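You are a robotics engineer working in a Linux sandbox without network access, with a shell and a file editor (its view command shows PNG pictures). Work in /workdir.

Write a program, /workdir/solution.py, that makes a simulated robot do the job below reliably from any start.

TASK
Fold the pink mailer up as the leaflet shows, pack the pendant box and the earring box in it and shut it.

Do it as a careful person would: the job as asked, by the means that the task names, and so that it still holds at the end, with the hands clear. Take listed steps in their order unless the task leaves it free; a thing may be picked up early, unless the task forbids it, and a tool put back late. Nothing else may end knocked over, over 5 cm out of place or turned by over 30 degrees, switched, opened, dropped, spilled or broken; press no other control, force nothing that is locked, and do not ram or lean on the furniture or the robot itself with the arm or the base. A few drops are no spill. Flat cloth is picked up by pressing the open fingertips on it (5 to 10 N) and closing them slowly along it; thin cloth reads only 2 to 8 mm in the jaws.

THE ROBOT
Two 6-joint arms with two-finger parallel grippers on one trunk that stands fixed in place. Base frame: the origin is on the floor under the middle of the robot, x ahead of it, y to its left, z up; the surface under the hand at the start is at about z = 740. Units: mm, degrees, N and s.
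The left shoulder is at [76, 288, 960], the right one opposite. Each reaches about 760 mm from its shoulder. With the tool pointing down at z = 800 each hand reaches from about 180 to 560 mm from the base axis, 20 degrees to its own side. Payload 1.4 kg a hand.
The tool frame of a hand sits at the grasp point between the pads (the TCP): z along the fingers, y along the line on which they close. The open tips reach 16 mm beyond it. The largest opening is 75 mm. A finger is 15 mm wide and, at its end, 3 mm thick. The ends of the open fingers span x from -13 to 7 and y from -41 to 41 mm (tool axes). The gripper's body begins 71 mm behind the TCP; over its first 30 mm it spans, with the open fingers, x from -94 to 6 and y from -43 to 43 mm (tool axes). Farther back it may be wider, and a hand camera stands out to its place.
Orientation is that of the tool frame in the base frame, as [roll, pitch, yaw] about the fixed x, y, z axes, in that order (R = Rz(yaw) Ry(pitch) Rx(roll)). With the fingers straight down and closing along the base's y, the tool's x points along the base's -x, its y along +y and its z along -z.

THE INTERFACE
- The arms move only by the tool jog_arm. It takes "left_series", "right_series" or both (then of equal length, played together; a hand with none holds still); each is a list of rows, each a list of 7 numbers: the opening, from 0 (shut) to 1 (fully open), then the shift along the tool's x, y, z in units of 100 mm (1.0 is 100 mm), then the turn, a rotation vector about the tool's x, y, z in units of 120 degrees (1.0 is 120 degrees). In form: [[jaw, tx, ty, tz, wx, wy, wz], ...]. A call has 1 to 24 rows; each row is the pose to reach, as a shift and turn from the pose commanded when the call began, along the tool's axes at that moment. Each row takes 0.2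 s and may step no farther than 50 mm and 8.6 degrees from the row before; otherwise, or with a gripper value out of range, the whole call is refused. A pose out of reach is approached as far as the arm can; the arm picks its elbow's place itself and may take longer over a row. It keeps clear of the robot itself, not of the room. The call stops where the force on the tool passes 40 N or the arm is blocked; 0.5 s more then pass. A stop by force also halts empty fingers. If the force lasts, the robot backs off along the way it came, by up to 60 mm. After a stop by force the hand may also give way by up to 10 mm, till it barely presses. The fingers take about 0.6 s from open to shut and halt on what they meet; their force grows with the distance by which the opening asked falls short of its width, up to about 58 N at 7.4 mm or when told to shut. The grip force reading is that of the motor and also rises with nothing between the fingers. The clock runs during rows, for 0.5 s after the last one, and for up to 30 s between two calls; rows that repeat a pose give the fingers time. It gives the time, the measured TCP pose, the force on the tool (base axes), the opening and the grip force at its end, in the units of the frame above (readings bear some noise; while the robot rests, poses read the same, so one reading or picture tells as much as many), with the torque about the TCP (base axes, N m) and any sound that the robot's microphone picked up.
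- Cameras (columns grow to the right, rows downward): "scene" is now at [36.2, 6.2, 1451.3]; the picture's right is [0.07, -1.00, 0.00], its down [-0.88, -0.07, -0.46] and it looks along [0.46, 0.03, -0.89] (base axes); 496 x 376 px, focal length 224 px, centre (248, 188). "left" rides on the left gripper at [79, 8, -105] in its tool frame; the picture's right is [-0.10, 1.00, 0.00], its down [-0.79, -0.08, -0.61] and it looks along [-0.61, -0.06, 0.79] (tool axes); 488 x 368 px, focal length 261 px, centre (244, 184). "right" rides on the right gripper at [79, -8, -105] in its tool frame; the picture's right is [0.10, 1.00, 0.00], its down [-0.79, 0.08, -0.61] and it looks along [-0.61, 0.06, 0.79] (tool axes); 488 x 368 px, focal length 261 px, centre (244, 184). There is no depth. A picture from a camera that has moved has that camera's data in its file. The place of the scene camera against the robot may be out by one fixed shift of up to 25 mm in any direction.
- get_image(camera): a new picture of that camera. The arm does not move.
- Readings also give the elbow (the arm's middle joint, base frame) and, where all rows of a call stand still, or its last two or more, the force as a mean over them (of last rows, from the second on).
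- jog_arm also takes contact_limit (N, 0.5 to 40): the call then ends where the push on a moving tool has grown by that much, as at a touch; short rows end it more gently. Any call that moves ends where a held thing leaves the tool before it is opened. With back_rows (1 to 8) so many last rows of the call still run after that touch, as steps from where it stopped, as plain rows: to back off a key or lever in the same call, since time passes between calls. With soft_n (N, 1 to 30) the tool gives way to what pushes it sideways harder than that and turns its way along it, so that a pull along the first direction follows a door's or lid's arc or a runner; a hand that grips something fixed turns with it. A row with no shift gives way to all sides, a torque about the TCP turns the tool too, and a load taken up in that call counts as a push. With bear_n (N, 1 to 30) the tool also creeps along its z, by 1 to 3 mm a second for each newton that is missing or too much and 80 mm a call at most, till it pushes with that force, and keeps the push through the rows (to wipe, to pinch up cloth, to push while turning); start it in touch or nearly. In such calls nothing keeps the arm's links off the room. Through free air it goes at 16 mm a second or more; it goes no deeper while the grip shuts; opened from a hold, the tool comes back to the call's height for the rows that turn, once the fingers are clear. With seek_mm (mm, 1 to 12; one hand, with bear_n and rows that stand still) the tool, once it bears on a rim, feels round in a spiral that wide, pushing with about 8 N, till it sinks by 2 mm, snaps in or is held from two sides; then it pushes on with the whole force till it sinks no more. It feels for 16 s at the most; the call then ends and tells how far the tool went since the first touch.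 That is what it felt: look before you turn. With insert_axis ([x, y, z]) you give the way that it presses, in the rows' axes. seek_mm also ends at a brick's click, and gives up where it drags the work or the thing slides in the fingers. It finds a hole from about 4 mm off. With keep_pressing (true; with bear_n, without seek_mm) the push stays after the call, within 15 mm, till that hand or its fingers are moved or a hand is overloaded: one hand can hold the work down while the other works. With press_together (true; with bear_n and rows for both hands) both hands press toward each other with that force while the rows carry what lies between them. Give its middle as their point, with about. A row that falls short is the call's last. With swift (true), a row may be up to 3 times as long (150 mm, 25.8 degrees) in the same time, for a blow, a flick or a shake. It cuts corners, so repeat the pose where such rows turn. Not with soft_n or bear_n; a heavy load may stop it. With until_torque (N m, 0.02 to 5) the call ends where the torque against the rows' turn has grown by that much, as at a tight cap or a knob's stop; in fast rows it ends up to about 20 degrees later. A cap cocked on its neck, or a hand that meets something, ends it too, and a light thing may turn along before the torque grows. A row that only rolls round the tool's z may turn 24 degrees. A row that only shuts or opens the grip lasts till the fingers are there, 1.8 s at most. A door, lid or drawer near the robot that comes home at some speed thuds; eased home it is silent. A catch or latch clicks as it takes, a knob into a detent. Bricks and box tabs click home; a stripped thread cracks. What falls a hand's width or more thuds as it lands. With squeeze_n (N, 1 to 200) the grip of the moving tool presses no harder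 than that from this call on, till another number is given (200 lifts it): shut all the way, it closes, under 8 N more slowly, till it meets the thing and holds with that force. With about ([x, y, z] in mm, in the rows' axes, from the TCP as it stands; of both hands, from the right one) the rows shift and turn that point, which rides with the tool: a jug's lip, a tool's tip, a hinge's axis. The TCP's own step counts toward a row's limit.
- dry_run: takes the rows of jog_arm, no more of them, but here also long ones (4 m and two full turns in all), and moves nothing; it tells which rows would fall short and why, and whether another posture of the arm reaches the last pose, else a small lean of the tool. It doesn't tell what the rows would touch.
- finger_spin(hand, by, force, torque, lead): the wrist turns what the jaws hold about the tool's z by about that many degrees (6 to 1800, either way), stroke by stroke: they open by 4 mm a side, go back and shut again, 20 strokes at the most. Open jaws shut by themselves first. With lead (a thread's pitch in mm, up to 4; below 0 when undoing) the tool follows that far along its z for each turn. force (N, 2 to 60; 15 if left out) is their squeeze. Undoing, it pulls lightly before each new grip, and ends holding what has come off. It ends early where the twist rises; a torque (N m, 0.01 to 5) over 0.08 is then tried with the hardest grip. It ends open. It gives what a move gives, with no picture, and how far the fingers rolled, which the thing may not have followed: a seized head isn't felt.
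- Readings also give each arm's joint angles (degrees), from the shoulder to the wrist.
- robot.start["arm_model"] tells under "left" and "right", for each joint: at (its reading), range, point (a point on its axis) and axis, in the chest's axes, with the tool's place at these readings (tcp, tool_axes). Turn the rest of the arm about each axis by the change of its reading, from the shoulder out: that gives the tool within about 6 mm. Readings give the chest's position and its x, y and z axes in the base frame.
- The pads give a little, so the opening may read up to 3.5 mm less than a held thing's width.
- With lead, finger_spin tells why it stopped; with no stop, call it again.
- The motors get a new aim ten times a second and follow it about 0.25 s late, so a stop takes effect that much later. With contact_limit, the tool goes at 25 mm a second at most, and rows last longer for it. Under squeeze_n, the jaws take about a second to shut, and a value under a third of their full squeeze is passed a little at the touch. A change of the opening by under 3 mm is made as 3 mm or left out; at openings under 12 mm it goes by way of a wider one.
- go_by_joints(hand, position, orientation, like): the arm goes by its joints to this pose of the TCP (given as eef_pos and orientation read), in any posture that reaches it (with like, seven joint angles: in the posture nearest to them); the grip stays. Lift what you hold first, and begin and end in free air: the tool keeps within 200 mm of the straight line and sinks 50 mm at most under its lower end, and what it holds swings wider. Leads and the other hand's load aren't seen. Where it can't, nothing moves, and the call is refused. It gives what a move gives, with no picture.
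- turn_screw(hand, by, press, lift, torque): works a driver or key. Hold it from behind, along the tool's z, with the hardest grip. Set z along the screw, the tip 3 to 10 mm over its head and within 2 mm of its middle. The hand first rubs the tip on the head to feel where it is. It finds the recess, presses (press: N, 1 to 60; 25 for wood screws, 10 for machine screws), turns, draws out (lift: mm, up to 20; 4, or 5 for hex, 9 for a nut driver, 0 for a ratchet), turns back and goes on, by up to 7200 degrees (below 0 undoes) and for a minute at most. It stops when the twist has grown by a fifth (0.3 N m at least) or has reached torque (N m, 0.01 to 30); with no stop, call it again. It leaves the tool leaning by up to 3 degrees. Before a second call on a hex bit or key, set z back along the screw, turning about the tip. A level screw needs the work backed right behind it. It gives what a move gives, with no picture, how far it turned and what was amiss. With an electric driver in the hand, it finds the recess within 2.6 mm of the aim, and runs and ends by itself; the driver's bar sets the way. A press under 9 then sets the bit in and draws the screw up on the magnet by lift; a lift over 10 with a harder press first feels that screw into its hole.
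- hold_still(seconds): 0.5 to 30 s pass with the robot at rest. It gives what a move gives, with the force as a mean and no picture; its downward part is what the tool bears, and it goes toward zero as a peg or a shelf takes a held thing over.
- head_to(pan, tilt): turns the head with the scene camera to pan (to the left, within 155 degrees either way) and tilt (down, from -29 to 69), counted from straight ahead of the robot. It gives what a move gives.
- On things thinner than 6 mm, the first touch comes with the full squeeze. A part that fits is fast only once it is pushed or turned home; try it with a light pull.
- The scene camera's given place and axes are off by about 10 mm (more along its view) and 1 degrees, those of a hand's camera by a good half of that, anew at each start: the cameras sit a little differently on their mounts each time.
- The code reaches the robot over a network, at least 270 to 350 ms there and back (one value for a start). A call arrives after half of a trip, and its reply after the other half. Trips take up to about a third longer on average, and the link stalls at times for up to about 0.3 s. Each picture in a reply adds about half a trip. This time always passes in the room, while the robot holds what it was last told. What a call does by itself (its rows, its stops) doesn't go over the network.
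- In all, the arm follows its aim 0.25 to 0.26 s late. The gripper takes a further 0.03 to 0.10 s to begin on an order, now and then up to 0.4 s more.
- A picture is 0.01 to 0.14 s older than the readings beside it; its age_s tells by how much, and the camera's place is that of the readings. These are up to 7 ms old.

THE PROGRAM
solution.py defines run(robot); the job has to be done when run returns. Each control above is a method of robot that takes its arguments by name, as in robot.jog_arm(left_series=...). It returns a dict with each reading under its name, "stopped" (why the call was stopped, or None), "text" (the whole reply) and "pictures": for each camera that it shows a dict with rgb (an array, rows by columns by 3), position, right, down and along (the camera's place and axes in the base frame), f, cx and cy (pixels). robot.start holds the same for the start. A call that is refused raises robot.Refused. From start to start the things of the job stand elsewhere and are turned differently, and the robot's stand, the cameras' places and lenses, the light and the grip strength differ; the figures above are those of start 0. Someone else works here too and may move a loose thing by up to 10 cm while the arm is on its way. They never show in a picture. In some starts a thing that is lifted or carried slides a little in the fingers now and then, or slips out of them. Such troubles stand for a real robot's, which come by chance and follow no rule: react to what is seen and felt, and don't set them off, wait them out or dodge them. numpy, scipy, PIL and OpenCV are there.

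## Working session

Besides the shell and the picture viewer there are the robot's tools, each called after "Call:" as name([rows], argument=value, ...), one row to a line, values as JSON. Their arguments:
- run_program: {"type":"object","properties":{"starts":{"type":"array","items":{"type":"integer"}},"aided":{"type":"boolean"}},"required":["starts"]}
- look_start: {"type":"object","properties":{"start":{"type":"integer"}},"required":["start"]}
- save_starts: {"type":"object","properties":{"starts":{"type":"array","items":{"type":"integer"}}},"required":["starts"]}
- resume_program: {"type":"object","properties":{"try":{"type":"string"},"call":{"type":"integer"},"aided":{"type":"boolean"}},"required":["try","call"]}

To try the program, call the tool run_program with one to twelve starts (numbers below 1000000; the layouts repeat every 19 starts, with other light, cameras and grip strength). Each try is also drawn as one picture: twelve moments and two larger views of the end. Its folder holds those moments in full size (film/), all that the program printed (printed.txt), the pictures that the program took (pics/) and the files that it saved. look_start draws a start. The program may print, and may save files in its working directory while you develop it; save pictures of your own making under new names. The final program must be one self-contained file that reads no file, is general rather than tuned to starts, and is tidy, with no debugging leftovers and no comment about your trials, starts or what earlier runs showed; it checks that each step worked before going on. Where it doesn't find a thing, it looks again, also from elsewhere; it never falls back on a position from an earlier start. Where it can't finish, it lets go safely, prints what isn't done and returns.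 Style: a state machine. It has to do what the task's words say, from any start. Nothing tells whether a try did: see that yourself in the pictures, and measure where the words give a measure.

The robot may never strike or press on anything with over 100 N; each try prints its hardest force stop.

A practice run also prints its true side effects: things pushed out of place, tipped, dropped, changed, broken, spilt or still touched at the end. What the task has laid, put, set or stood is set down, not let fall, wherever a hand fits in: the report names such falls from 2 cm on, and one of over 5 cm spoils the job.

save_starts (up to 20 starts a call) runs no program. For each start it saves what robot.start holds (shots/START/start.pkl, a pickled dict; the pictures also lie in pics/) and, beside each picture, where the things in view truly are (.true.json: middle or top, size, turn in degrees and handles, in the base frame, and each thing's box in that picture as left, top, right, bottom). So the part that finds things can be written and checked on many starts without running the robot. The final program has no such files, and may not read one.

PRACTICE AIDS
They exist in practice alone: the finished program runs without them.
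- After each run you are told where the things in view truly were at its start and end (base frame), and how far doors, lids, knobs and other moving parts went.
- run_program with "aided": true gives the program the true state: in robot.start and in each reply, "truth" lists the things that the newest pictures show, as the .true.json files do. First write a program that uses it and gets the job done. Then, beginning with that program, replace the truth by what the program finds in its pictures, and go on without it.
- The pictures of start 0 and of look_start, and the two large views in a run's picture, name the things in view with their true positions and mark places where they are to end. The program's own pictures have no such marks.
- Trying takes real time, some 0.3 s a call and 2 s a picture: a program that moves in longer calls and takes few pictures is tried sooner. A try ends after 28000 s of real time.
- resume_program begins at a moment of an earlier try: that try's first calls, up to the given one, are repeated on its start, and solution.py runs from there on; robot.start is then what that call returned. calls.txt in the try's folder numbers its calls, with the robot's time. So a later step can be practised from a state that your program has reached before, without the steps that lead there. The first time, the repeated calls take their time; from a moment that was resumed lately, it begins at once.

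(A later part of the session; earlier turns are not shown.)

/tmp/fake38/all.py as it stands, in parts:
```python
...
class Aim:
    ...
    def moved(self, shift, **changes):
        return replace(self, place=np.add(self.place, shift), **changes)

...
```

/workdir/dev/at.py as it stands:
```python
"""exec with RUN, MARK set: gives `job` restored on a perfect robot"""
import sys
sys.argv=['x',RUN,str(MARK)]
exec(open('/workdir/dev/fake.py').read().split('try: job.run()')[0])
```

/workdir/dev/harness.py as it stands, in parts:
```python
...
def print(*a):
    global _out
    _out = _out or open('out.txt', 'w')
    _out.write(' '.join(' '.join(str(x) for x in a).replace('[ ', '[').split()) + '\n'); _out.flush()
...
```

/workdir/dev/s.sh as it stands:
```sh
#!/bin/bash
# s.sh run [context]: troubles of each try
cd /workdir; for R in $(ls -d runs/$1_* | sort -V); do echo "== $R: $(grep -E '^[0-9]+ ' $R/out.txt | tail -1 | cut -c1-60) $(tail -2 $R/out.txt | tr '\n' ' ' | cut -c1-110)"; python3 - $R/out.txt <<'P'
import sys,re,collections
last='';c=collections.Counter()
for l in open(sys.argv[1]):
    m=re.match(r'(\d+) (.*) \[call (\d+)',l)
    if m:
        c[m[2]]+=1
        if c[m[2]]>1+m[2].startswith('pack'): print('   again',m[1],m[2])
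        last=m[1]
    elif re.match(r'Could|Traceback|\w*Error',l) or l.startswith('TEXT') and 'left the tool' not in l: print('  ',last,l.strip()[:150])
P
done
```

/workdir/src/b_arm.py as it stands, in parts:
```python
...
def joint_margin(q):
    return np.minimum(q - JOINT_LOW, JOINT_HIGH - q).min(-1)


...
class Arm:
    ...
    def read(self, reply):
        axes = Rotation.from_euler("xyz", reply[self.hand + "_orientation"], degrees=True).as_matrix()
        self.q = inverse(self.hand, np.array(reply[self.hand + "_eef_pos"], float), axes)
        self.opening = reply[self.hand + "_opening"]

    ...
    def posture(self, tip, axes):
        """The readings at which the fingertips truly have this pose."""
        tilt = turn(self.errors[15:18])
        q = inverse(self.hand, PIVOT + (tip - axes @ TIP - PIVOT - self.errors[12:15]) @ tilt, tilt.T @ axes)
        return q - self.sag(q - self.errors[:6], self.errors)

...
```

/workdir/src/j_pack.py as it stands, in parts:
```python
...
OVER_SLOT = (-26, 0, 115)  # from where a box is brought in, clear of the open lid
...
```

Call:
run_program(starts=[33,40,41,42,46,47,49,58], aided=true)

```text
start 33: the program ran to its end; ended at 950 s after 361 calls; force stops 0; side effects: mailer is still touched; mailer front is still touched; picture: runs/132_start33/film.png
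truly, at the start (base frame, mm): pink mailer middle [287.0, 137.0, 741.0], turned -75.0 degrees; pendant box middle [486.0, -256.0, 757.0], turned -97.0 degrees; pink mailer inside top [291.0, 138.0, 743.0], turned -75.0 degrees; earring box middle [382.0, -243.0, 757.0], turned -97.0 degrees; pink mailer back wall middle [370.0, 160.0, 741.0], turned to -0.0 degrees (shut 90.0, open 0.0); order board middle [437.0, -250.0, 744.0], turned -97.0 degrees; pink mailer right outer wall middle [318.0, 22.0, 741.0], turned to -0.0 degrees (shut 90.0, open 0.0); pink mailer front wall middle [205.0, 115.0, 741.0], turned to 0.0 degrees (shut 90.0, open 0.0); pink mailer right back ear middle [396.0, 54.0, 741.0], turned to 0.0 degrees (shut 90.0, open 0.0); pink mailer left outer wall middle [256.0, 253.0, 741.0], turned to -0.0 degrees (shut 90.0, open 0.0); pink mailer right front ear middle [234.0, 11.0, 741.0], turned to -0.0 degrees (shut 90.0, open 0.0); pink mailer right wall top middle [327.0, -12.0, 741.0], turned to 0.0 degrees (shut 90.0, open 0.0); pink mailer left back ear middle [340.0, 264.0, 741.0], turned to 0.0 degrees (shut 90.0, open 0.0); pink mailer right inner wall middle [336.0, -45.0, 741.0], turned to 0.0 degrees (shut 90.0, open 0.0); pink mailer lid middle [451.0, 182.0, 741.0], turned to -0.0 degrees (shut 90.0, open 0.0); pink mailer left front ear middle [177.0, 221.0, 741.0], turned to -0.0 degrees (shut 90.0, open 0.0)
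truly, at the end (base frame, mm): pink mailer middle [399.0, 192.0, 741.0], turned -94.0 degrees; pink mailer inside top [403.0, 192.0, 743.0], turned -94.0 degrees; earring box middle [382.0, -243.0, 757.0], turned -97.0 degrees; pink mailer front wall middle [345.0, 196.0, 773.0], turned to 88.6 degrees (shut 90.0, open 0.0); pink mailer left front ear middle [351.0, 304.0, 772.0], turned to -1.1 degrees (shut 90.0, open 0.0); pink mailer left outer wall middle [407.0, 312.0, 742.0], turned to 0.1 degrees (shut 90.0, open 0.0); pink mailer right inner wall middle [389.0, 39.0, 817.0], turned to 1.2 degrees (shut 90.0, open 0.0); pink mailer left wall top middle [410.0, 347.0, 742.0], turned to -0.0 degrees (shut 90.0, open 0.0); pink mailer right wall top middle [391.0, 56.0, 787.0], turned to 15.9 degrees (shut 90.0, open 0.0); pink mailer back wall middle [455.0, 188.0, 773.0], turned to 86.9 degrees (shut 90.0, open 0.0); pink mailer right front ear middle [363.0, 108.0, 772.0], turned to 85.4 degrees (shut 90.0, open 0.0); pink mailer right lid wing middle [453.0, 88.0, 857.0], turned to -0.3 degrees (shut 90.0, open 0.0); pink mailer left inner wall middle [412.0, 381.0, 742.0], turned to -0.0 degrees (shut 90.0, open 0.0); pink mailer right outer wall middle [392.0, 81.0, 763.0], turned to 42.8 degrees (shut 90.0, open 0.0); pink mailer left lid wing middle [459.0, 288.0, 857.0], turned to 17.1 degrees (shut 90.0, open 0.0); pink mailer lid middle [459.0, 188.0, 857.0], turned to 0.6 degrees (shut 90.0, open 0.0)
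truly, parts that move: pink mailer back wall turns from 90 (shut) to 0 (open) degrees: -0 at the start, -0.1 to 162.5 on the way, 86.9 at the end; pink mailer right outer wall turns from 90 (shut) to 0 (open) degrees: -0 at the start, -0.6 to 90.4 on the way, 42.8 at the end; pink mailer front wall turns from 90 (shut) to 0 (open) degrees: 0 at the start, 0 to 88.6 on the way, 88.6 at the end; pink mailer right back ear turns from 90 (shut) to 0 (open) degrees: 0 at the start, -78.4 to 156.8 on the way, 82.3 at the end; pink mailer left outer wall turns from 90 (shut) to 0 (open) degrees: -0 at the start, -0 to 2.2 on the way, 0.1 at the end; pink mailer right front ear turns from 90 (shut) to 0 (open) degrees: -0 at the start, -0 to 164.7 on the way, 85.4 at the end; pink mailer right wall top turns from 90 (shut) to 0 (open) degrees: 0 at the start, -0.7 to 38.2 on the way, 15.9 at the end; pink mailer left back ear turns from 90 (shut) to 0 (open) degrees: 0 at the start, -78.4 to 0.3 on the way, -39.3 at the end

start 40: the program ran to its end; ended at 1482 s after 607 calls; force stops 0; side effects: none; picture: runs/132_start40/film.png
truly, at the start (base frame, mm): pink mailer middle [387.0, 190.0, 741.0], turned -100.0 degrees; pendant box middle [508.0, -114.0, 757.0], turned -38.0 degrees; pink mailer inside top [391.0, 190.0, 743.0], turned -100.0 degrees; earring box middle [443.0, -197.0, 757.0], turned -38.0 degrees; pink mailer front wall middle [303.0, 204.0, 741.0], turned to 0.0 degrees (shut 90.0, open 0.0); pink mailer right front ear middle [286.0, 97.0, 741.0], turned to -0.0 degrees (shut 90.0, open 0.0); pink mailer right outer wall middle [367.0, 72.0, 741.0], turned to -0.0 degrees (shut 90.0, open 0.0); pink mailer right wall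 top middle [361.0, 37.0, 741.0], turned to 0.0 degrees (shut 90.0, open 0.0); pink mailer left front ear middle [322.0, 311.0, 741.0], turned to -0.0 degrees (shut 90.0, open 0.0); pink mailer right inner wall middle [355.0, 4.0, 741.0], turned to 0.0 degrees (shut 90.0, open 0.0); pink mailer back wall middle [471.0, 176.0, 741.0], turned to -0.0 degrees (shut 90.0, open 0.0); pink mailer right back ear middle [452.0, 69.0, 741.0], turned to 0.0 degrees (shut 90.0, open 0.0); pink mailer left outer wall middle [407.0, 308.0, 741.0], turned to -0.0 degrees (shut 90.0, open 0.0); pink mailer left wall top middle [413.0, 343.0, 741.0], turned to 0.0 degrees (shut 90.0, open 0.0); pink mailer left back ear middle [488.0, 283.0, 741.0], turned to 0.0 degrees (shut 90.0, open 0.0); pink mailer left inner wall middle [418.0, 377.0, 741.0], turned to 0.0 degrees (shut 90.0, open 0.0)
truly, at the end (base frame, mm): pink mailer left wall top middle [411.0, 198.0, 805.0], turned to 82.5 degrees (shut 90.0, open 0.0); pink mailer left outer wall middle [411.0, 201.0, 773.0], turned to 89.6 degrees (shut 90.0, open 0.0); pink mailer left inner wall middle [411.0, 194.0, 774.0], turned to 96.8 degrees (shut 90.0, open 0.0); pink mailer lid middle [412.0, 113.0, 802.0], turned to 91.3 degrees (shut 90.0, open 0.0); pink mailer front wall middle [358.0, 113.0, 773.0], turned to 89.3 degrees (shut 90.0, open 0.0); order board middle [477.0, -153.0, 744.0], turned -38.0 degrees; pink mailer right wall top middle [413.0, 28.0, 804.0], turned to 93.1 degrees (shut 90.0, open 0.0); pink mailer right inner wall middle [413.0, 32.0, 773.0], turned to 86.2 degrees (shut 90.0, open 0.0); pink mailer right outer wall middle [413.0, 24.0, 773.0], turned to 89.6 degrees (shut 90.0, open 0.0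)
truly, parts that move: pink mailer front wall turns from 90 (shut) to 0 (open) degrees: 0 at the start, 0 to 89.8 on the way, 89.3 at the end; pink mailer right front ear turns from 90 (shut) to 0 (open) degrees: -0 at the start, -0 to 164.5 on the way, 89.5 at the end; pink mailer right outer wall turns from 90 (shut) to 0 (open) degrees: -0 at the start, -0.6 to 90.4 on the way, 89.6 at the end; pink mailer right wall top turns from 90 (shut) to 0 (open) degrees: 0 at the start, -0.7 to 98.6 on the way, 93.1 at the end; pink mailer left front ear turns from 90 (shut) to 0 (open) degrees: -0 at the start, -1.5 to 166.4 on the way, 89.5 at the end; pink mailer right inner wall turns from 90 (shut) to 0 (open) degrees: 0 at the start, 0 to 109.7 on the way, 86.2 at the end; pink mailer back wall turns from 90 (shut) to 0 (open) degrees: -0 at the start, -0.1 to 162.5 on the way, 91 at the end; pink mailer right back ear turns from 90 (shut) to 0 (open) degrees: 0 at the start, -78.3 to 155.5 on the way, 89.5 at the end

start 41: the program ran to its end; ended at 1557 s after 631 calls; force stops 0; side effects: none; picture: runs/132_start41/film.png
truly, at the start (base frame, mm): pink mailer middle [364.0, 71.0, 741.0], turned -100.0 degrees; pendant box middle [474.0, -262.0, 757.0], turned -111.0 degrees; pink mailer inside top [368.0, 70.0, 743.0], turned -100.0 degrees; earring box middle [376.0, -224.0, 757.0], turned -111.0 degrees; order board middle [428.0, -244.0, 744.0], turned -111.0 degrees; pink mailer front wall middle [280.0, 85.0, 741.0], turned to 0.0 degrees (shut 90.0, open 0.0); pink mailer left front ear middle [300.0, 192.0, 741.0], turned to -0.0 degrees (shut 90.0, open 0.0); pink mailer right inner wall middle [331.0, -116.0, 741.0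], turned to 0.0 degrees (shut 90.0, open 0.0); pink mailer left outer wall middle [384.0, 189.0, 741.0], turned to -0.0 degrees (shut 90.0, open 0.0); pink mailer left wall top middle [390.0, 223.0, 741.0], turned to 0.0 degrees (shut 90.0, open 0.0); pink mailer right front ear middle [262.0, -22.0, 741.0], turned to -0.0 degrees (shut 90.0, open 0.0); pink mailer back wall middle [448.0, 56.0, 741.0], turned to -0.0 degrees (shut 90.0, open 0.0); pink mailer right wall top middle [337.0, -82.0, 741.0], turned to 0.0 degrees (shut 90.0, open 0.0); pink mailer right outer wall middle [343.0, -48.0, 741.0], turned to -0.0 degrees (shut 90.0, open 0.0); pink mailer left back ear middle [465.0, 163.0, 741.0], turned to 0.0 degrees (shut 90.0, open 0.0); pink mailer left inner wall middle [396.0, 257.0, 741.0], turned to 0.0 degrees (shut 90.0, open 0.0)
truly, at the end (base frame, mm): pink mailer left wall top middle [416.0, 202.0, 805.0], turned to 82.4 degrees (shut 90.0, open 0.0); order board middle [428.0, -244.0, 744.0], turned -111.0 degrees; pink mailer left outer wall middle [416.0, 205.0, 773.0], turned to 89.6 degrees (shut 90.0, open 0.0); pink mailer left inner wall middle [416.0, 198.0, 774.0], turned to 96.9 degrees (shut 90.0, open 0.0); pink mailer left lid wing middle [418.0, 191.0, 779.0], turned to 95.8 degrees (shut 90.0, open 0.0); pink mailer lid middle [420.0, 117.0, 802.0], turned to 91.4 degrees (shut 90.0, open 0.0); pink mailer front wall middle [365.0, 114.0, 773.0], turned to 89.4 degrees (shut 90.0, open 0.0); pink mailer tuck flap middle [368.0, 115.0, 772.0], turned to 88.2 degrees (shut 90.0, open 0.0); pink mailer back wall middle [473.0, 119.0, 773.0], turned to 91.0 degrees (shut 90.0, open 0.0); pink mailer right wall top middle [423.0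, 32.0, 805.0], turned to 87.2 degrees (shut 90.0, open 0.0); pink mailer right inner wall middle [423.0, 35.0, 774.0], turned to 93.0 degrees (shut 90.0, open 0.0); pink mailer right outer wall middle [423.0, 28.0, 773.0], turned to 89.6 degrees (shut 90.0, open 0.0)
truly, parts that move: pink mailer front wall turns from 90 (shut) to 0 (open) degrees: 0 at the start, 0 to 89.8 on the way, 89.4 at the end; pink mailer left front ear turns from 90 (shut) to 0 (open) degrees: -0 at the start, -1.5 to 166.2 on the way, 89.5 at the end; pink mailer right inner wall turns from 90 (shut) to 0 (open) degrees: 0 at the start, 0 to 111.4 on the way, 93 at the end; pink mailer left outer wall turns from 90 (shut) to 0 (open) degrees: -0 at the start, -0 to 90.4 on the way, 89.6 at the end; pink mailer left wall top turns from 90 (shut) to 0 (open) degrees: 0 at the start, -0.1 to 99 on the way, 82.4 at the end; pink mailer right front ear turns from 90 (shut) to 0 (open) degrees: -0 at the start, -0 to 163.9 on the way, 90 at the end; pink mailer back wall turns from 90 (shut) to 0 (open) degrees: -0 at the start, -0.1 to 162.4 on the way, 91 at the end; pink mailer right wall top turns from 90 (shut) to 0 (open) degrees: 0 at the start, -0.6 to 98.9 on the way, 87.2 at the end

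start 42: the program ran to its end; ended at 1481 s after 605 calls; force stops 0; side effects: none; picture: runs/132_start42/film.png
truly, at the start (base frame, mm): pink mailer middle [424.0, -25.0, 741.0], turned -105.0 degrees; pendant box middle [517.0, -282.0, 757.0], turned -56.0 degrees; pink mailer inside top [428.0, -26.0, 743.0], turned -105.0 degrees; earring box middle [430.0, -341.0, 757.0], turned -56.0 degrees; pink mailer left inner wall middle [472.0, 158.0, 741.0], turned to 0.0 degrees (shut 90.0, open 0.0); pink mailer left front ear middle [370.0, 101.0, 741.0], turned to -0.0 degrees (shut 90.0, open 0.0); pink mailer left wall top middle [463.0, 125.0, 741.0], turned to 0.0 degrees (shut 90.0, open 0.0); pink mailer left outer wall middle [454.0, 91.0, 741.0], turned to -0.0 degrees (shut 90.0, open 0.0); order board middle [476.0, -310.0, 744.0], turned -56.0 degrees; pink mailer front wall middle [341.0, -3.0, 741.0], turned to 0.0 degrees (shut 90.0, open 0.0)
truly, at the end (base frame, mm): order board middle [476.0, -310.0, 744.0], turned -56.0 degrees; pink mailer left wall top middle [424.0, 199.0, 805.0], turned to 82.3 degrees (shut 90.0, open 0.0); pink mailer left outer wall middle [424.0, 202.0, 773.0], turned to 89.6 degrees (shut 90.0, open 0.0); pink mailer left inner wall middle [424.0, 195.0, 774.0], turned to 97.0 degrees (shut 90.0, open 0.0); pink mailer left lid wing middle [426.0, 188.0, 779.0], turned to 96.3 degrees (shut 90.0, open 0.0); pink mailer lid middle [429.0, 114.0, 802.0], turned to 91.3 degrees (shut 90.0, open 0.0); pink mailer front wall middle [374.0, 111.0, 773.0], turned to 89.4 degrees (shut 90.0, open 0.0); pink mailer tuck flap middle [377.0, 111.0, 772.0], turned to 88.3 degrees (shut 90.0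, open 0.0); pink mailer back wall middle [482.0, 116.0, 773.0], turned to 91.0 degrees (shut 90.0, open 0.0); pink mailer right wall top middle [432.0, 29.0, 805.0], turned to 85.1 degrees (shut 90.0, open 0.0); pink mailer right inner wall middle [432.0, 33.0, 774.0], turned to 94.3 degrees (shut 90.0, open 0.0); pink mailer right outer wall middle [433.0, 25.0, 773.0], turned to 89.6 degrees (shut 90.0, open 0.0)
truly, parts that move: pink mailer left inner wall turns from 90 (shut) to 0 (open) degrees: 0 at the start, -0.1 to 110.7 on the way, 97 at the end; pink mailer left front ear turns from 90 (shut) to 0 (open) degrees: -0 at the start, -1.5 to 166.6 on the way, 89.5 at the end; pink mailer left wall top turns from 90 (shut) to 0 (open) degrees: 0 at the start, 0 to 99.3 on the way, 82.3 at the end; pink mailer left outer wall turns from 90 (shut) to 0 (open) degrees: -0 at the start, -0 to 90.4 on the way, 89.6 at the end; pink mailer front wall turns from 90 (shut) to 0 (open) degrees: 0 at the start, 0 to 89.8 on the way, 89.4 at the end; pink mailer right inner wall turns from 90 (shut) to 0 (open) degrees: 0 at the start, 0 to 108.9 on the way, 94.3 at the end; pink mailer right wall top turns from 90 (shut) to 0 (open) degrees: 0 at the start, -0.6 to 98.7 on the way, 85.1 at the end; pink mailer right outer wall turns from 90 (shut) to 0 (open) degrees: -0 at the start, -0.7 to 90.4 on the way, 89.6 at the end

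start 46: the program ran to its end; ended at 1225 s after 487 calls; force stops 0; side effects: order pendant is still touched; picture: runs/132_start46/film.png
truly, at the start (base frame, mm): pink mailer middle [382.0, 155.0, 741.0], turned -53.0 degrees; pendant box middle [494.0, -193.0, 757.0], turned -119.0 degrees; pink mailer inside top [385.0, 158.0, 743.0], turned -53.0 degrees; earring box middle [403.0, -142.0, 757.0], turned -119.0 degrees; pink mailer front wall middle [314.0, 104.0, 741.0], turned to 0.0 degrees (shut 90.0, open 0.0); pink mailer left front ear middle [249.0, 192.0, 741.0], turned to -0.0 degrees (shut 90.0, open 0.0); pink mailer right front ear middle [380.0, 18.0, 741.0], turned to -0.0 degrees (shut 90.0, open 0.0); pink mailer left outer wall middle [310.0, 251.0, 741.0], turned to -0.0 degrees (shut 90.0, open 0.0); pink mailer left wall top middle [289.0, 279.0, 741.0], turned to 0.0 degrees (shut 90.0, open 0.0); pink mailer left inner wall middle [268.0, 306.0, 741.0], turned to 0.0 degrees (shut 90.0, open 0.0); pink mailer right outer wall middle [454.0, 59.0, 741.0], turned to -0.0 degrees (shut 90.0, open 0.0); pink mailer back wall middle [450.0, 207.0, 741.0], turned to -0.0 degrees (shut 90.0, open 0.0); pink mailer left back ear middle [384.0, 293.0, 741.0], turned to 0.0 degrees (shut 90.0, open 0.0); pink mailer right wall top middle [475.0, 31.0, 741.0], turned to 0.0 degrees (shut 90.0, open 0.0); pink mailer right back ear middle [514.0, 119.0, 741.0], turned to 0.0 degrees (shut 90.0, open 0.0); pink mailer right inner wall middle [495.0, 4.0, 741.0], turned to 0.0 degrees (shut 90.0, open 0.0)
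truly, at the end (base frame, mm): pink mailer middle [430.0, 113.0, 741.0], turned -90.0 degrees; pendant box middle [352.0, 110.0, 898.0], turned -65.0 degrees; pink mailer inside top [434.0, 113.0, 743.0], turned -90.0 degrees; earring box middle [403.0, -142.0, 757.0], turned -119.0 degrees; pink mailer front wall middle [376.0, 113.0, 773.0], turned to 89.4 degrees (shut 90.0, open 0.0); pink mailer tuck flap middle [488.0, 113.0, 937.0], turned to 0.1 degrees (shut 90.0, open 0.0); pink mailer lid middle [486.0, 113.0, 857.0], turned to -0.6 degrees (shut 90.0, open 0.0); pink mailer right wall top middle [430.0, 28.0, 805.0], turned to 84.5 degrees (shut 90.0, open 0.0); pink mailer left wall top middle [430.0, 198.0, 805.0], turned to 82.4 degrees (shut 90.0, open 0.0); pink mailer right inner wall middle [430.0, 32.0, 774.0], turned to 94.8 degrees (shut 90.0, open 0.0); pink mailer left inner wall middle [430.0, 195.0, 774.0], turned to 96.8 degrees (shut 90.0, open 0.0); pink mailer right lid wing middle [486.0, 13.0, 857.0], turned to -0.3 degrees (shut 90.0, open 0.0); pink mailer left lid wing middle [487.0, 214.0, 857.0], turned to -2.6 degrees (shut 90.0, open 0.0); pink mailer right outer wall middle [430.0, 25.0, 773.0], turned to 89.6 degrees (shut 90.0, open 0.0); pink mailer left outer wall middle [430.0, 202.0, 773.0], turned to 89.6 degrees (shut 90.0, open 0.0); pink mailer back wall middle [485.0, 113.0, 773.0], turned to 89.4 degrees (shut 90.0, open 0.0)
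truly, parts that move: pink mailer front wall turns from 90 (shut) to 0 (open) degrees: 0 at the start, 0 to 89.4 on the way, 89.4 at the end; pink mailer left front ear turns from 90 (shut) to 0 (open) degrees: -0 at the start, -1.5 to 164.1 on the way, 89.5 at the end; pink mailer right front ear turns from 90 (shut) to 0 (open) degrees: -0 at the start, -0 to 165 on the way, 89.5 at the end; pink mailer left outer wall turns from 90 (shut) to 0 (open) degrees: -0 at the start, -0 to 90.4 on the way, 89.6 at the end; pink mailer left wall top turns from 90 (shut) to 0 (open) degrees: 0 at the start, -0.1 to 99 on the way, 82.4 at the end; pink mailer left inner wall turns from 90 (shut) to 0 (open) degrees: 0 at the start, -0.1 to 107.2 on the way, 96.8 at the end; pink mailer right outer wall turns from 90 (shut) to 0 (open) degrees: -0 at the start, -0.9 to 90.4 on the way, 89.6 at the end; pink mailer back wall turns from 90 (shut) to 0 (open) degrees: -0 at the start, -0.1 to 162.5 on the way, 89.4 at the end

start 47: the program ran to its end; ended at 1506 s after 611 calls; force stops 0; side effects: none; picture: runs/132_start47/film.png
truly, at the start (base frame, mm): pink mailer middle [338.0, 101.0, 741.0], turned -72.0 degrees; pendant box middle [439.0, -204.0, 757.0], turned 41.0 degrees; pink mailer inside top [342.0, 102.0, 743.0], turned -72.0 degrees; earring box middle [508.0, -283.0, 757.0], turned 41.0 degrees; pink mailer front wall middle [257.0, 74.0, 741.0], turned to 0.0 degrees (shut 90.0, open 0.0); pink mailer left outer wall middle [300.0, 215.0, 741.0], turned to -0.0 degrees (shut 90.0, open 0.0); pink mailer left front ear middle [224.0, 178.0, 741.0], turned to -0.0 degrees (shut 90.0, open 0.0); pink mailer back wall middle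 [419.0, 128.0, 741.0], turned to -0.0 degrees (shut 90.0, open 0.0); pink mailer left wall top middle [290.0, 248.0, 741.0], turned to 0.0 degrees (shut 90.0, open 0.0); pink mailer left back ear middle [384.0, 231.0, 741.0], turned to 0.0 degrees (shut 90.0, open 0.0); pink mailer right outer wall middle [376.0, -13.0, 741.0], turned to -0.0 degrees (shut 90.0, open 0.0); pink mailer right front ear middle [292.0, -29.0, 741.0], turned to -0.0 degrees (shut 90.0, open 0.0); pink mailer left inner wall middle [279.0, 281.0, 741.0], turned to 0.0 degrees (shut 90.0, open 0.0); pink mailer right back ear middle [452.0, 24.0, 741.0], turned to 0.0 degrees (shut 90.0, open 0.0); pink mailer right wall top middle [387.0, -46.0, 741.0], turned to 0.0 degrees (shut 90.0, open 0.0); pink mailer lid middle [499.0, 154.0, 741.0], turned to -0.0 degrees (shut 90.0, open 0.0)
truly, at the end (base frame, mm): pink mailer left wall top middle [423.0, 196.0, 805.0], turned to 83.0 degrees (shut 90.0, open 0.0); pink mailer left outer wall middle [423.0, 199.0, 773.0], turned to 89.6 degrees (shut 90.0, open 0.0); pink mailer left inner wall middle [423.0, 192.0, 774.0], turned to 96.3 degrees (shut 90.0, open 0.0); pink mailer left lid wing middle [425.0, 185.0, 779.0], turned to 95.7 degrees (shut 90.0, open 0.0); order board middle [472.0, -241.0, 744.0], turned 41.0 degrees; pink mailer lid middle [428.0, 111.0, 802.0], turned to 91.2 degrees (shut 90.0, open 0.0); pink mailer front wall middle [373.0, 108.0, 773.0], turned to 89.4 degrees (shut 90.0, open 0.0); pink mailer tuck flap middle [376.0, 108.0, 772.0], turned to 88.3 degrees (shut 90.0, open 0.0); pink mailer back wall middle [481.0, 113.0, 773.0], turned to 91.0 degrees (shut 90.0, open 0.0); pink mailer right wall top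 middle [432.0, 26.0, 805.0], turned to 87.4 degrees (shut 90.0, open 0.0); pink mailer right inner wall middle [432.0, 29.0, 774.0], turned to 92.8 degrees (shut 90.0, open 0.0); pink mailer right outer wall middle [432.0, 22.0, 773.0], turned to 89.6 degrees (shut 90.0, open 0.0)
truly, parts that move: pink mailer front wall turns from 90 (shut) to 0 (open) degrees: 0 at the start, 0 to 89.8 on the way, 89.4 at the end; pink mailer left outer wall turns from 90 (shut) to 0 (open) degrees: -0 at the start, -0 to 90.4 on the way, 89.6 at the end; pink mailer left front ear turns from 90 (shut) to 0 (open) degrees: -0 at the start, -1.5 to 167.2 on the way, 89.5 at the end; pink mailer back wall turns from 90 (shut) to 0 (open) degrees: -0 at the start, -0.1 to 162.5 on the way, 91 at the end; pink mailer left wall top turns from 90 (shut) to 0 (open) degrees: 0 at the start, 0 to 99.1 on the way, 83 at the end; pink mailer left back ear turns from 90 (shut) to 0 (open) degrees: 0 at the start, -78.2 to 167 on the way, 89.5 at the end; pink mailer right outer wall turns from 90 (shut) to 0 (open) degrees: -0 at the start, -0.7 to 90.4 on the way, 89.6 at the end; pink mailer right front ear turns from 90 (shut) to 0 (open) degrees: -0 at the start, -0 to 163.3 on the way, 89.5 at the end

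start 49: the program ran to its end; ended at 1454 s after 603 calls; force stops 0; side effects: none; picture: runs/132_start49/film.png
truly, at the start (base frame, mm): pink mailer middle [300.0, 146.0, 741.0], turned -86.0 degrees; pendant box middle [386.0, -269.0, 757.0], turned 70.0 degrees; pink mailer inside top [304.0, 146.0, 743.0], turned -86.0 degrees; earring box middle [485.0, -305.0, 757.0], turned 70.0 degrees; pink mailer right outer wall middle [310.0, 26.0, 741.0], turned to -0.0 degrees (shut 90.0, open 0.0); pink mailer right inner wall middle [315.0, -43.0, 741.0], turned to 0.0 degrees (shut 90.0, open 0.0); pink mailer back wall middle [386.0, 152.0, 741.0], turned to -0.0 degrees (shut 90.0, open 0.0); pink mailer front wall middle [215.0, 139.0, 741.0], turned to 0.0 degrees (shut 90.0, open 0.0); pink mailer right back ear middle [393.0, 44.0, 741.0], turned to 0.0 degrees (shut 90.0, open 0.0); pink mailer right front ear middle [225.0, 31.0, 741.0], turned to -0.0 degrees (shut 90.0, open 0.0); pink mailer right wall top middle [312.0, -9.0, 741.0], turned to 0.0 degrees (shut 90.0, open 0.0); pink mailer left outer wall middle [291.0, 265.0, 741.0], turned to -0.0 degrees (shut 90.0, open 0.0); pink mailer lid middle [469.0, 159.0, 741.0], turned to -0.0 degrees (shut 90.0, open 0.0); pink mailer left back ear middle [376.0, 261.0, 741.0], turned to 0.0 degrees (shut 90.0, open 0.0); pink mailer right lid wing middle [477.0, 59.0, 741.0], turned to 0.0 degrees (shut 90.0, open 0.0); pink mailer left front ear middle [208.0, 248.0, 741.0], turned to -0.0 degrees (shut 90.0, open 0.0)
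truly, at the end (base frame, mm): pink mailer left wall top middle [410.0, 209.0, 805.0], turned to 83.5 degrees (shut 90.0, open 0.0); order board middle [433.0, -286.0, 744.0], turned 70.0 degrees; pink mailer left outer wall middle [410.0, 212.0, 773.0], turned to 89.6 degrees (shut 90.0, open 0.0); pink mailer left inner wall middle [410.0, 205.0, 774.0], turned to 95.8 degrees (shut 90.0, open 0.0); pink mailer left lid wing middle [412.0, 198.0, 779.0], turned to 95.6 degrees (shut 90.0, open 0.0); pink mailer lid middle [413.0, 123.0, 802.0], turned to 91.3 degrees (shut 90.0, open 0.0); pink mailer front wall middle [358.0, 122.0, 773.0], turned to 89.4 degrees (shut 90.0, open 0.0); pink mailer tuck flap middle [362.0, 122.0, 772.0], turned to 88.3 degrees (shut 90.0, open 0.0); pink mailer back wall middle [466.0, 125.0, 773.0], turned to 91.0 degrees (shut 90.0, open 0.0); pink mailer right wall top middle [416.0, 38.0, 805.0], turned to 87.7 degrees (shut 90.0, open 0.0); pink mailer right inner wall middle [416.0, 42.0, 774.0], turned to 92.2 degrees (shut 90.0, open 0.0); pink mailer right outer wall middle [416.0, 35.0, 773.0], turned to 89.6 degrees (shut 90.0, open 0.0)
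truly, parts that move: pink mailer right outer wall turns from 90 (shut) to 0 (open) degrees: -0 at the start, -0.6 to 90.4 on the way, 89.6 at the end; pink mailer right inner wall turns from 90 (shut) to 0 (open) degrees: 0 at the start, 0 to 107.5 on the way, 92.2 at the end; pink mailer back wall turns from 90 (shut) to 0 (open) degrees: -0 at the start, -0.1 to 162.6 on the way, 91 at the end; pink mailer front wall turns from 90 (shut) to 0 (open) degrees: 0 at the start, 0 to 89.8 on the way, 89.4 at the end; pink mailer right back ear turns from 90 (shut) to 0 (open) degrees: 0 at the start, -78.6 to 160.6 on the way, 89.5 at the end; pink mailer right front ear turns from 90 (shut) to 0 (open) degrees: -0 at the start, -0 to 162.8 on the way, 89.5 at the end; pink mailer right wall top turns from 90 (shut) to 0 (open) degrees: 0 at the start, -0.6 to 99 on the way, 87.7 at the end; pink mailer left outer wall turns from 90 (shut) to 0 (open) degrees: -0 at the start, -0 to 90.4 on the way, 89.6 at the end

start 58: the program ran to its end; ended at 1538 s after 620 calls; force stops 0; side effects: none; picture: runs/132_start58/film.png
truly, at the start (base frame, mm): pink mailer middle [397.0, 191.0, 741.0], turned -118.0 degrees; pendant box middle [495.0, -201.0, 757.0], turned 164.0 degrees; pink mailer inside top [400.0, 189.0, 743.0], turned -118.0 degrees; earring box middle [525.0, -101.0, 757.0], turned 164.0 degrees; pink mailer left front ear middle [375.0, 327.0, 741.0], turned to -0.0 degrees (shut 90.0, open 0.0); pink mailer front wall middle [322.0, 232.0, 741.0], turned to 0.0 degrees (shut 90.0, open 0.0); pink mailer left inner wall middle [487.0, 358.0, 741.0], turned to 0.0 degrees (shut 90.0, open 0.0); pink mailer left wall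 top middle [470.0, 328.0, 741.0], turned to 0.0 degrees (shut 90.0, open 0.0); pink mailer left outer wall middle [454.0, 297.0, 741.0], turned to -0.0 degrees (shut 90.0, open 0.0); pink mailer right front ear middle [271.0, 135.0, 741.0], turned to -0.0 degrees (shut 90.0, open 0.0); order board middle [509.0, -153.0, 744.0], turned 164.0 degrees; pink mailer left back ear middle [523.0, 247.0, 741.0], turned to 0.0 degrees (shut 90.0, open 0.0)
truly, at the end (base frame, mm): pink mailer left wall top middle [422.0, 201.0, 805.0], turned to 82.9 degrees (shut 90.0, open 0.0); pink mailer left outer wall middle [422.0, 204.0, 773.0], turned to 89.6 degrees (shut 90.0, open 0.0); pink mailer left inner wall middle [422.0, 197.0, 774.0], turned to 96.4 degrees (shut 90.0, open 0.0); pink mailer left lid wing middle [424.0, 191.0, 779.0], turned to 95.7 degrees (shut 90.0, open 0.0); pink mailer lid middle [428.0, 116.0, 802.0], turned to 91.3 degrees (shut 90.0, open 0.0); pink mailer front wall middle [373.0, 113.0, 773.0], turned to 89.4 degrees (shut 90.0, open 0.0); pink mailer tuck flap middle [376.0, 113.0, 772.0], turned to 88.3 degrees (shut 90.0, open 0.0); pink mailer back wall middle [481.0, 119.0, 773.0], turned to 91.0 degrees (shut 90.0, open 0.0); order board middle [509.0, -153.0, 744.0], turned 164.0 degrees; pink mailer right wall top middle [432.0, 31.0, 805.0], turned to 87.8 degrees (shut 90.0, open 0.0); pink mailer right inner wall middle [432.0, 34.0, 774.0], turned to 92.3 degrees (shut 90.0, open 0.0); pink mailer right outer wall middle [432.0, 28.0, 773.0], turned to 89.6 degrees (shut 90.0, open 0.0)
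truly, parts that move: pink mailer left front ear turns from 90 (shut) to 0 (open) degrees: -0 at the start, -1.5 to 168.7 on the way, 89.5 at the end; pink mailer front wall turns from 90 (shut) to 0 (open) degrees: 0 at the start, 0 to 89.8 on the way, 89.4 at the end; pink mailer left inner wall turns from 90 (shut) to 0 (open) degrees: 0 at the start, -0.1 to 109.1 on the way, 96.4 at the end; pink mailer left wall top turns from 90 (shut) to 0 (open) degrees: 0 at the start, -0.1 to 99.2 on the way, 82.9 at the end; pink mailer left outer wall turns from 90 (shut) to 0 (open) degrees: -0 at the start, -0 to 90.4 on the way, 89.6 at the end; pink mailer right front ear turns from 90 (shut) to 0 (open) degrees: -0 at the start, -0 to 166.3 on the way, 89.5 at the end; pink mailer left back ear turns from 90 (shut) to 0 (open) degrees: 0 at the start, -77.8 to 172 on the way, 89.5 at the end; pink mailer back wall turns from 90 (shut) to 0 (open) degrees: -0 at the start, -0.1 to 162.3 on the way, 91 at the end
```

```bash
cd /workdir; dev/s.sh 132; grep -h slip runs/132_*/out.txt | paste -s; tail -32 runs/132_start46/out.txt | cut -c1-170
```

```text
== runs/132_start33: 19 roll the right wall [call 361 t 950 cpu 104] STOPPED END cpu 103 wall 571 calls 361 
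   14 Could not roll the right wall: the mailer is not where it was.
   again 15 roll the right wall
   15 Could not roll the right wall: the mailer is not where it was.
   again 16 roll the right wall
   16 Could not roll the right wall: the mailer is not where it was.
   16 Could not see how the mailer stands: the mailer does not look as expected.
   again 17 clasp the front wall
   again 18 roll the right wall
   18 Could not roll the right wall: the mailer is not where it was.
   again 19 roll the right wall
== runs/132_start40: 39 stand clear [call 606 t 1478 cpu 102] The mailer is folded, packed and shut. END cpu 102 wall 890 calls 607 
== runs/132_start41: 40 stand clear [call 630 t 1552 cpu 114] The mailer is folded, packed and shut. END cpu 113 wall 926 calls 631 
   20 Could not see how the mailer stands: the mailer does not look as expected.
   21 Could not roll the left wall: the mailer is not where it was.
   again 22 roll the left wall
   22 Could not roll the left wall: the tabs of the left wall have not clicked.
   again 23 roll the left wall
== runs/132_start42: 38 stand clear [call 604 t 1475 cpu 102] The mailer is folded, packed and shut. END cpu 102 wall 879 calls 605 
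== runs/132_start46: 30 put the pendant box in [call 487 t 1224 cpu 89] STOPPED END cpu 89 wall 720 calls 487 
   again 3 move the mailer to work on the back wall
   again 13 fold the right back ear in
   26 Could not put the pendant box in: the right hand cannot reach its aim.
   again 27 put the pendant box in
   27 Could not put the pendant box in: the right hand cannot reach its aim.
   again 28 put the pendant box in
   28 Could not put the pendant box in: the right hand cannot reach its aim.
   again 29 put the pendant box in
   29 Could not put the pendant box in: the right hand cannot reach its aim.
   again 30 put the pendant box in
== runs/132_start47: 39 stand clear [call 610 t 1501 cpu 101] The mailer is folded, packed and shut. END cpu 101 wall 903 calls 611 
== runs/132_start49: 38 stand clear [call 602 t 1449 cpu 100] The mailer is folded, packed and shut. END cpu 99 wall 869 calls 603 
== runs/132_start58: 38 stand clear [call 619 t 1533 cpu 102] The mailer is folded, packed and shut. END cpu 101 wall 913 calls 620 
slip -4.0 [2.4 -0.8 -4.3]	slip -3.0 [-3.5 0.8 1.4]	slip -5.0 [-3.1 -2.8 1. ]	slip -2.0 [-1.8 -1.2 2.3]	slip 2.0 [0.5 -0.3 1.5]	slip -5.0 [-4.6 -0.4 1.6]	slip -8.0 [-6.7 0.8 -0.9]	slip -8.0 [-4.4 -0.5 -0.7]	slip -8.0 [-6.2 0.8 -2. ]	slip -8.0 [-7.2 0.9 -0.9]	slip 0.0 [-4.2 -0.6 0.8]	slip -6.0 [-6.1 -0.2 1. ]	slip 0.0 [-2.2 1.4 1.4]	slip -10.0 [-6.1 1.2 -0.8]	slip 4.0 [2.1 -0.2 1.1]	slip -7.0 [-1.3 -0. -2.9]
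25 pack the pendant box [call 439 t 1132 cpu 84]
box pendant box [485.1 -194.3 60.6 8. ] true [485.1 -193.9 757. ] -119.0 0 local [ 60.8 -303.3 17. ]
plan r cost [0 0 1 7 13] lean 32 to 180 cam -180
box pendant box [487.1 -194.9 60.6 8. ] true [485.1 -193.9 757. ] -119.0 0 local [ 62.7 -304. 17. ]
grip r 51.0
26 put the pendant box in [call 455 t 1168 cpu 85]
slip -8.0 [-6.7 0.8 -0.9]
!! ['put_box', 'move', 'move', 'lead']
Could not put the pendant box in: the right hand cannot reach its aim.
relocate 0.000/6 at [423. 112. -0.] off [1.6 -0.4 -0.1]
look 0.000/46 at [421. 114. 1.] off [-0.4 1.9 0.7] lw=-3
27 put the pendant box in [call 463 t 1182 cpu 86]
slip -8.0 [-4.4 -0.5 -0.7]
!! ['put_box', 'move', 'move', 'lead']
Could not put the pendant box in: the right hand cannot reach its aim.
relocate 0.000/6 at [422. 113. 0.] off [0.5 1.1 0.3]
look 0.001/40 at [421. 113. 1.] off [-0.2 0.6 1.1] L=-2 lw=-3
28 put the pendant box in [call 469 t 1189 cpu 87]
slip -8.0 [-6.2 0.8 -2. ]
!! ['put_box', 'move', 'move', 'lead']
Could not put the pendant box in: the right hand cannot reach its aim.
relocate 0.000/54 at [423. 112. 0.] off [1.2 -0.1 -0. ]
look 0.000/22 0.000/21 at [420. 115. 0.] off [-1.5 3.1 0.5] lw=-3
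29 put the pendant box in [call 481 t 1214 cpu 89]
slip -8.0 [-7.2 0.9 -0.9]
!! ['put_box', 'move', 'move', 'lead']
Could not put the pendant box in: the right hand cannot reach its aim.
relocate 0.000/5 at [423. 112. 0.] off [2. -0.1 0.2]
look 0.001/41 at [422. 112. 1.] off [0.4 -0.4 1.2] L=-2 lw=-3
30 put the pendant box in [call 487 t 1224 cpu 89]
STOPPED
END cpu 89 wall 720 calls 487
```

```bash
cd /workdir && cat > /tmp/t.py <<'E'
RUN,MARK='132_start46',26
exec(open('/workdir/dev/at.py').read())
print(open('/workdir/src/b_arm.py').read().split('class Chain')[0][:1500])
put=job.cargo.put
for sh in (OVER_SLOT,(0,0,80),(4,0,80),(8,0,80),(0,0,60),(8,0,60),(0,0,40),(8,0,40),(0,0,0),(8,0,0)):
    q=job.posture('right',put.moved(sh)); print(sh,q.round(),joint_margin(q).round(1))
E
python3 /tmp/t.py | tail -34; sed -n '/def cost/,/def mark_on/p' src/g_strokes.py; grep -n -B2 -A22 "^14 roll" runs/132_start33/out.txt | cut -c1-190
```

```text
# ---------------------------------------------------------------- the arms

JOINT_LOW = np.array([-148.0, -88, 22, -88, 2, -118])
JOINT_HIGH = np.array([173.0, 118, 175, 80, 178, 118])
UPPER_ARM, FOREARM, ELBOW_BEND, WRIST_LINK = 264.0, 252.24, 13.755, 73.95
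WRIST = np.array([-44.0, 0, -166.3])             # wrist centre in the tool frame
TIP = np.array([-2.0, 0, 16])                    # midway between the fingertips, in the tool frame
OPEN = 75.0
STIFFNESS = np.radians([80, 80, 80, 10, 10, 10])  # N m per degree of lag
PLAY = np.array([.15, .42, .35, .28, .25, .28])  # lag that friction leaves in each joint
FLEX = np.array([.07, .07, .07, .8, .8, .8])     # degrees per N m that the motors do not read
LINK_MASS = np.array([1.3, .9, .45, .4, .55])
ROOM_SIDE = 660.0                                # the arms keep within this of the robot's middle
PIVOT = np.array([400.0, 0, TABLE])
ERROR_SIZES = np.repeat([2, 2, 6, .6, 12, 1.2, .5], [3, 3, 3, 3, 3, 3, 2])  # usual sizes of an arm's errors



(-26, 0, 115) [ 56.  61.  36.  63. 115.  51.] 13.9
(0, 0, 80) [ 54.  67.  32.  60. 114.  49.] 9.7
(4, 0, 80) [ 54.  69.  29.  61. 114.  48.] 6.5
(8, 0, 80) [ 54.  71.  24.  63. 114.  48.] 2.5
(0, 0, 60) [ 54.  67.  37.  55. 114.  49.] 15.1
(8, 0, 60) [ 54.  69.  32.  57. 114.  48.] 9.9
(0, 0, 40) [ 54.  67.  41.  51. 114.  49.] 18.7
(8, 0, 40) [ 54.  70.  36.  53. 114.  48.] 14.3
(0, 0, 0) [ 54.  70.  45.  44. 114.  49.] 23.0
(8, 0, 0) [ 54.  72.  41.  46. 114.  48.] 19.3
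    def cost(self, hand, postures, jaw, force, mailer, touched, others=None):
        """How cramped each posture is, among the card, the other things, and the balls `others` or the other arm."""
        arm, other, chain = self.arms[hand], self.arms[OTHER[hand]], Chain(hand, postures)
        others = other.outline(other.q, other.jaw) if others is None else others
        push = chain.torques(chain.tcp + chain.axes @ TIP, force @ self.mailer.axes.T)
        commands, untouched = postures + (1 / STIFFNESS + FLEX) * push, standing(mailer, touched)
        around = np.concatenate([ROBOT_BODY, *self.things.values()])
        terms = [3 * lacking(np.minimum(joint_margin(postures), joint_margin(commands) + 5), 16),
                 lacking(arm.headroom(postures, jaw)[1], 20),
                 lacking(np.min(arm.clearance(postures, jaw, around), 0), 30),
                 lacking(np.min(arm.clearance(postures, jaw, others), 0) - 25, 40),
                 lacking(arm.clearance(postures, jaw, mailer.outline())[1], 26)]
        if len(untouched):
            terms.append(lacking(arm.clearance(postures, jaw, untouched)[0], 14))
        if np.any(force):
            terms.append(3 * lacking(arm.clearance(commands, jaw, ROBOT_BODY).min(0) + 10, 20))
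            terms.append(5 * (norm(Chain(hand, commands).tcp - chain.tcp) / MOST_LEAD) ** 4)
        return sum(terms)

    def best(self, hand, options, touched=(), others=None, bias=0):
        """Of several lists of aims, the one that leaves the most room."""
        costs = np.zeros((len(options), len(options[0])))
        for k, aims in enumerate(zip(*options)):
            places, axes, points, jaws, forces = (np.array([getattr(aim, key) for aim in aims], float)
                                                  for key in ("place", "axes", "point", "jaw", "force"))
            postures = self.postures(hand, places, axes, points)
            able = (joint_margin(postures) > 3) & np.isfinite(costs).all(1)
            costs[~able, k] = np.inf
            if able.any():
                costs[able, k] = self.cost(hand, postures[able], jaws.max(), forces[able],
                                           self.mailer.folded(aims[0].folds), touched, others)
        chosen = np.argmin(costs.sum(1) + bias)
        self.accept(hand, costs[chosen], options[chosen])
        return options[chosen]

    def accept(self, hand, costs, aims):
        if max(costs) > MOST_COST:
            raise Trouble(f"the {hand} hand has no room for its stroke")

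    def plan(self, hand, marks, touched):
        """Aims with which the shut fingers push the touched panels through the marks, the hand never ahead of them."""
        arm, steps = self.arms[hand], []
        for mark in marks:
            points = corner(POSES, mark.way)
            able = joint_margin(self.postures(hand, mark.place, POSES, points)) > 4
            if not able.any():
                raise Trouble(f"the {hand} hand cannot reach the {touched[0]}")
            axes, points, back, pushed = POSES[able], points[able], np.full(able.sum(), 40.0), mark.mailer.outline(touched)
            for _ in range(7):
                postures = self.postures(hand, mark.place - back[:, None] * mark.way, axes, points)
                back = np.clip(back - arm.clearance(postures, 0, pushed)[0] + .7 * mark.gap, 0, 40)
            postures = self.postures(hand, mark.place - back[:, None] * mark.way, axes, points)
            cost = self.cost(hand, postures, 0, mark.force * mark.way, mark.mailer, touched)
            cost += (back / 8) ** 2 + lacking(arm.headroom(postures, 0)[0], 4) + 1e3 * (joint_margin(postures) < 3)
            card, way = mark.mailer.outline(riders(touched[0]))[::2], np.r_[self.mailer.axes @ mark.way, 0]
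            cost += 2 * lacking(arm.clearance(postures, 0, np.r_[card + 30 * way, card + 60 * way])[1], 12)
            kept = np.argsort(cost)[:500]
            steps.append([values[kept] for values in (cost, postures, axes, points, back)])
        total, links = steps[0][0], []
        for before, after in zip(steps, steps[1:]):
            change = after[1][:, None] - before[1]
            ways = total + dot(change, change) / 300
            links.append(ways.argmin(1))
            total = ways.min(1) + after[0]
        chosen = [total.argmin()]
        for link in links[::-1]:
            chosen.insert(0, link[chosen[0]])
        aims = [Aim(mark.place - back[k] * mark.way, axes[k], 0, mark.force * mark.way, points[k])
                for mark, (_, _, axes, points, back), k in zip(marks, steps, chosen)]
        self.accept(hand, [step[0][k] for step, k in zip(steps, chosen)], aims)
        return aims

    def swept(self, hand, aims):
        return np.concatenate([self.arms[hand].outline(self.posture(hand, aim), aim.jaw) for aim in aims])

    def mark_on(self, name, angle, point, moment=0, panel=None, way=1, folds=None):
56-plan r cost [0 0 0 0 0 0 0 2] lean 46 to -112 cam 169
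57-look 0.000/60 0.000/76 at [386. 194. -1.] off [0.4 2.5 0.4] fw=86 bw=86 L=3(0) lbe=-43(-41) lw=17 rfe=85 rbe=88 row=45 rwt=9(16) riw=9(1)
58:14 roll the right wall [call 294 t 777 cpu 62]
59-plan r cost [0 0 0 1 4 5 5 5 8] lean 30 to 180 cam -180
60-glance 0.177/47 at [386. 194. -1.] off [0.6 2.5 0.4]
61-!! ['latch', 'roll_side_wall', 'approach', 'glance', 'glance']
62-Could not roll the right wall: the mailer is not where it was.
63-relocate 0.004/54 at [386. 194. -1.] off [0.6 2.5 0.5]
64-look 0.002/55 0.000/43 at [387. 194. -2.] off [2.1 2.5 -0.5] fw=86 bw=87 lbe=-43 lw=17 rfe=85 rbe=87(84) row=45 rwt=11(16) riw=9(1)
65-15 roll the right wall [call 304 t 797 cpu 67]
66-plan r cost [0 0 0 1 5 6 4 5 9] lean 30 to 180 cam -180
67-glance 0.176/47 at [387. 194. -2.] off [2.1 2.5 -0.5]
68-!! ['latch', 'roll_side_wall', 'approach', 'glance', 'glance']
69-Could not roll the right wall: the mailer is not where it was.
70-relocate 0.004/54 at [387. 194. -2.] off [2.2 2.6 -0.4]
71-look 0.008/55 0.000/44 at [387. 194. -2.] off [2.6 2.5 -0.5] fw=87 bw=87 lbe=-43 lw=17 rfe=85 rbe=87(84) row=44 rwt=10(16) riw=11(1)
72-16 roll the right wall [call 314 t 819 cpu 72]
73-plan r cost [0 0 0 1 5 6 4 5 9] lean 30 to 180 cam -180
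74-glance 0.167/48 at [387. 194. -2.] off [2.7 2.5 -0.4]
75-!! ['latch', 'roll_side_wall', 'approach', 'glance', 'glance']
76-Could not roll the right wall: the mailer is not where it was.
77-relocate 0.081/78 at [387. 194. -2.] off [-1.1 2.2 2. ]
78-look 0.127/79 0.148/47 at [388. 195. -4.] off [-0.1 3.6 -0.3] fw=83 bw=86 L=3 lbe=-43 lw=18 rfe=85 rbe=84 row=43 rwt=13(16) riw=5(1)
79-!! ['inspect', 'look', 'look']
80-Could not see how the mailer stands: the mailer does not look as expected.
```

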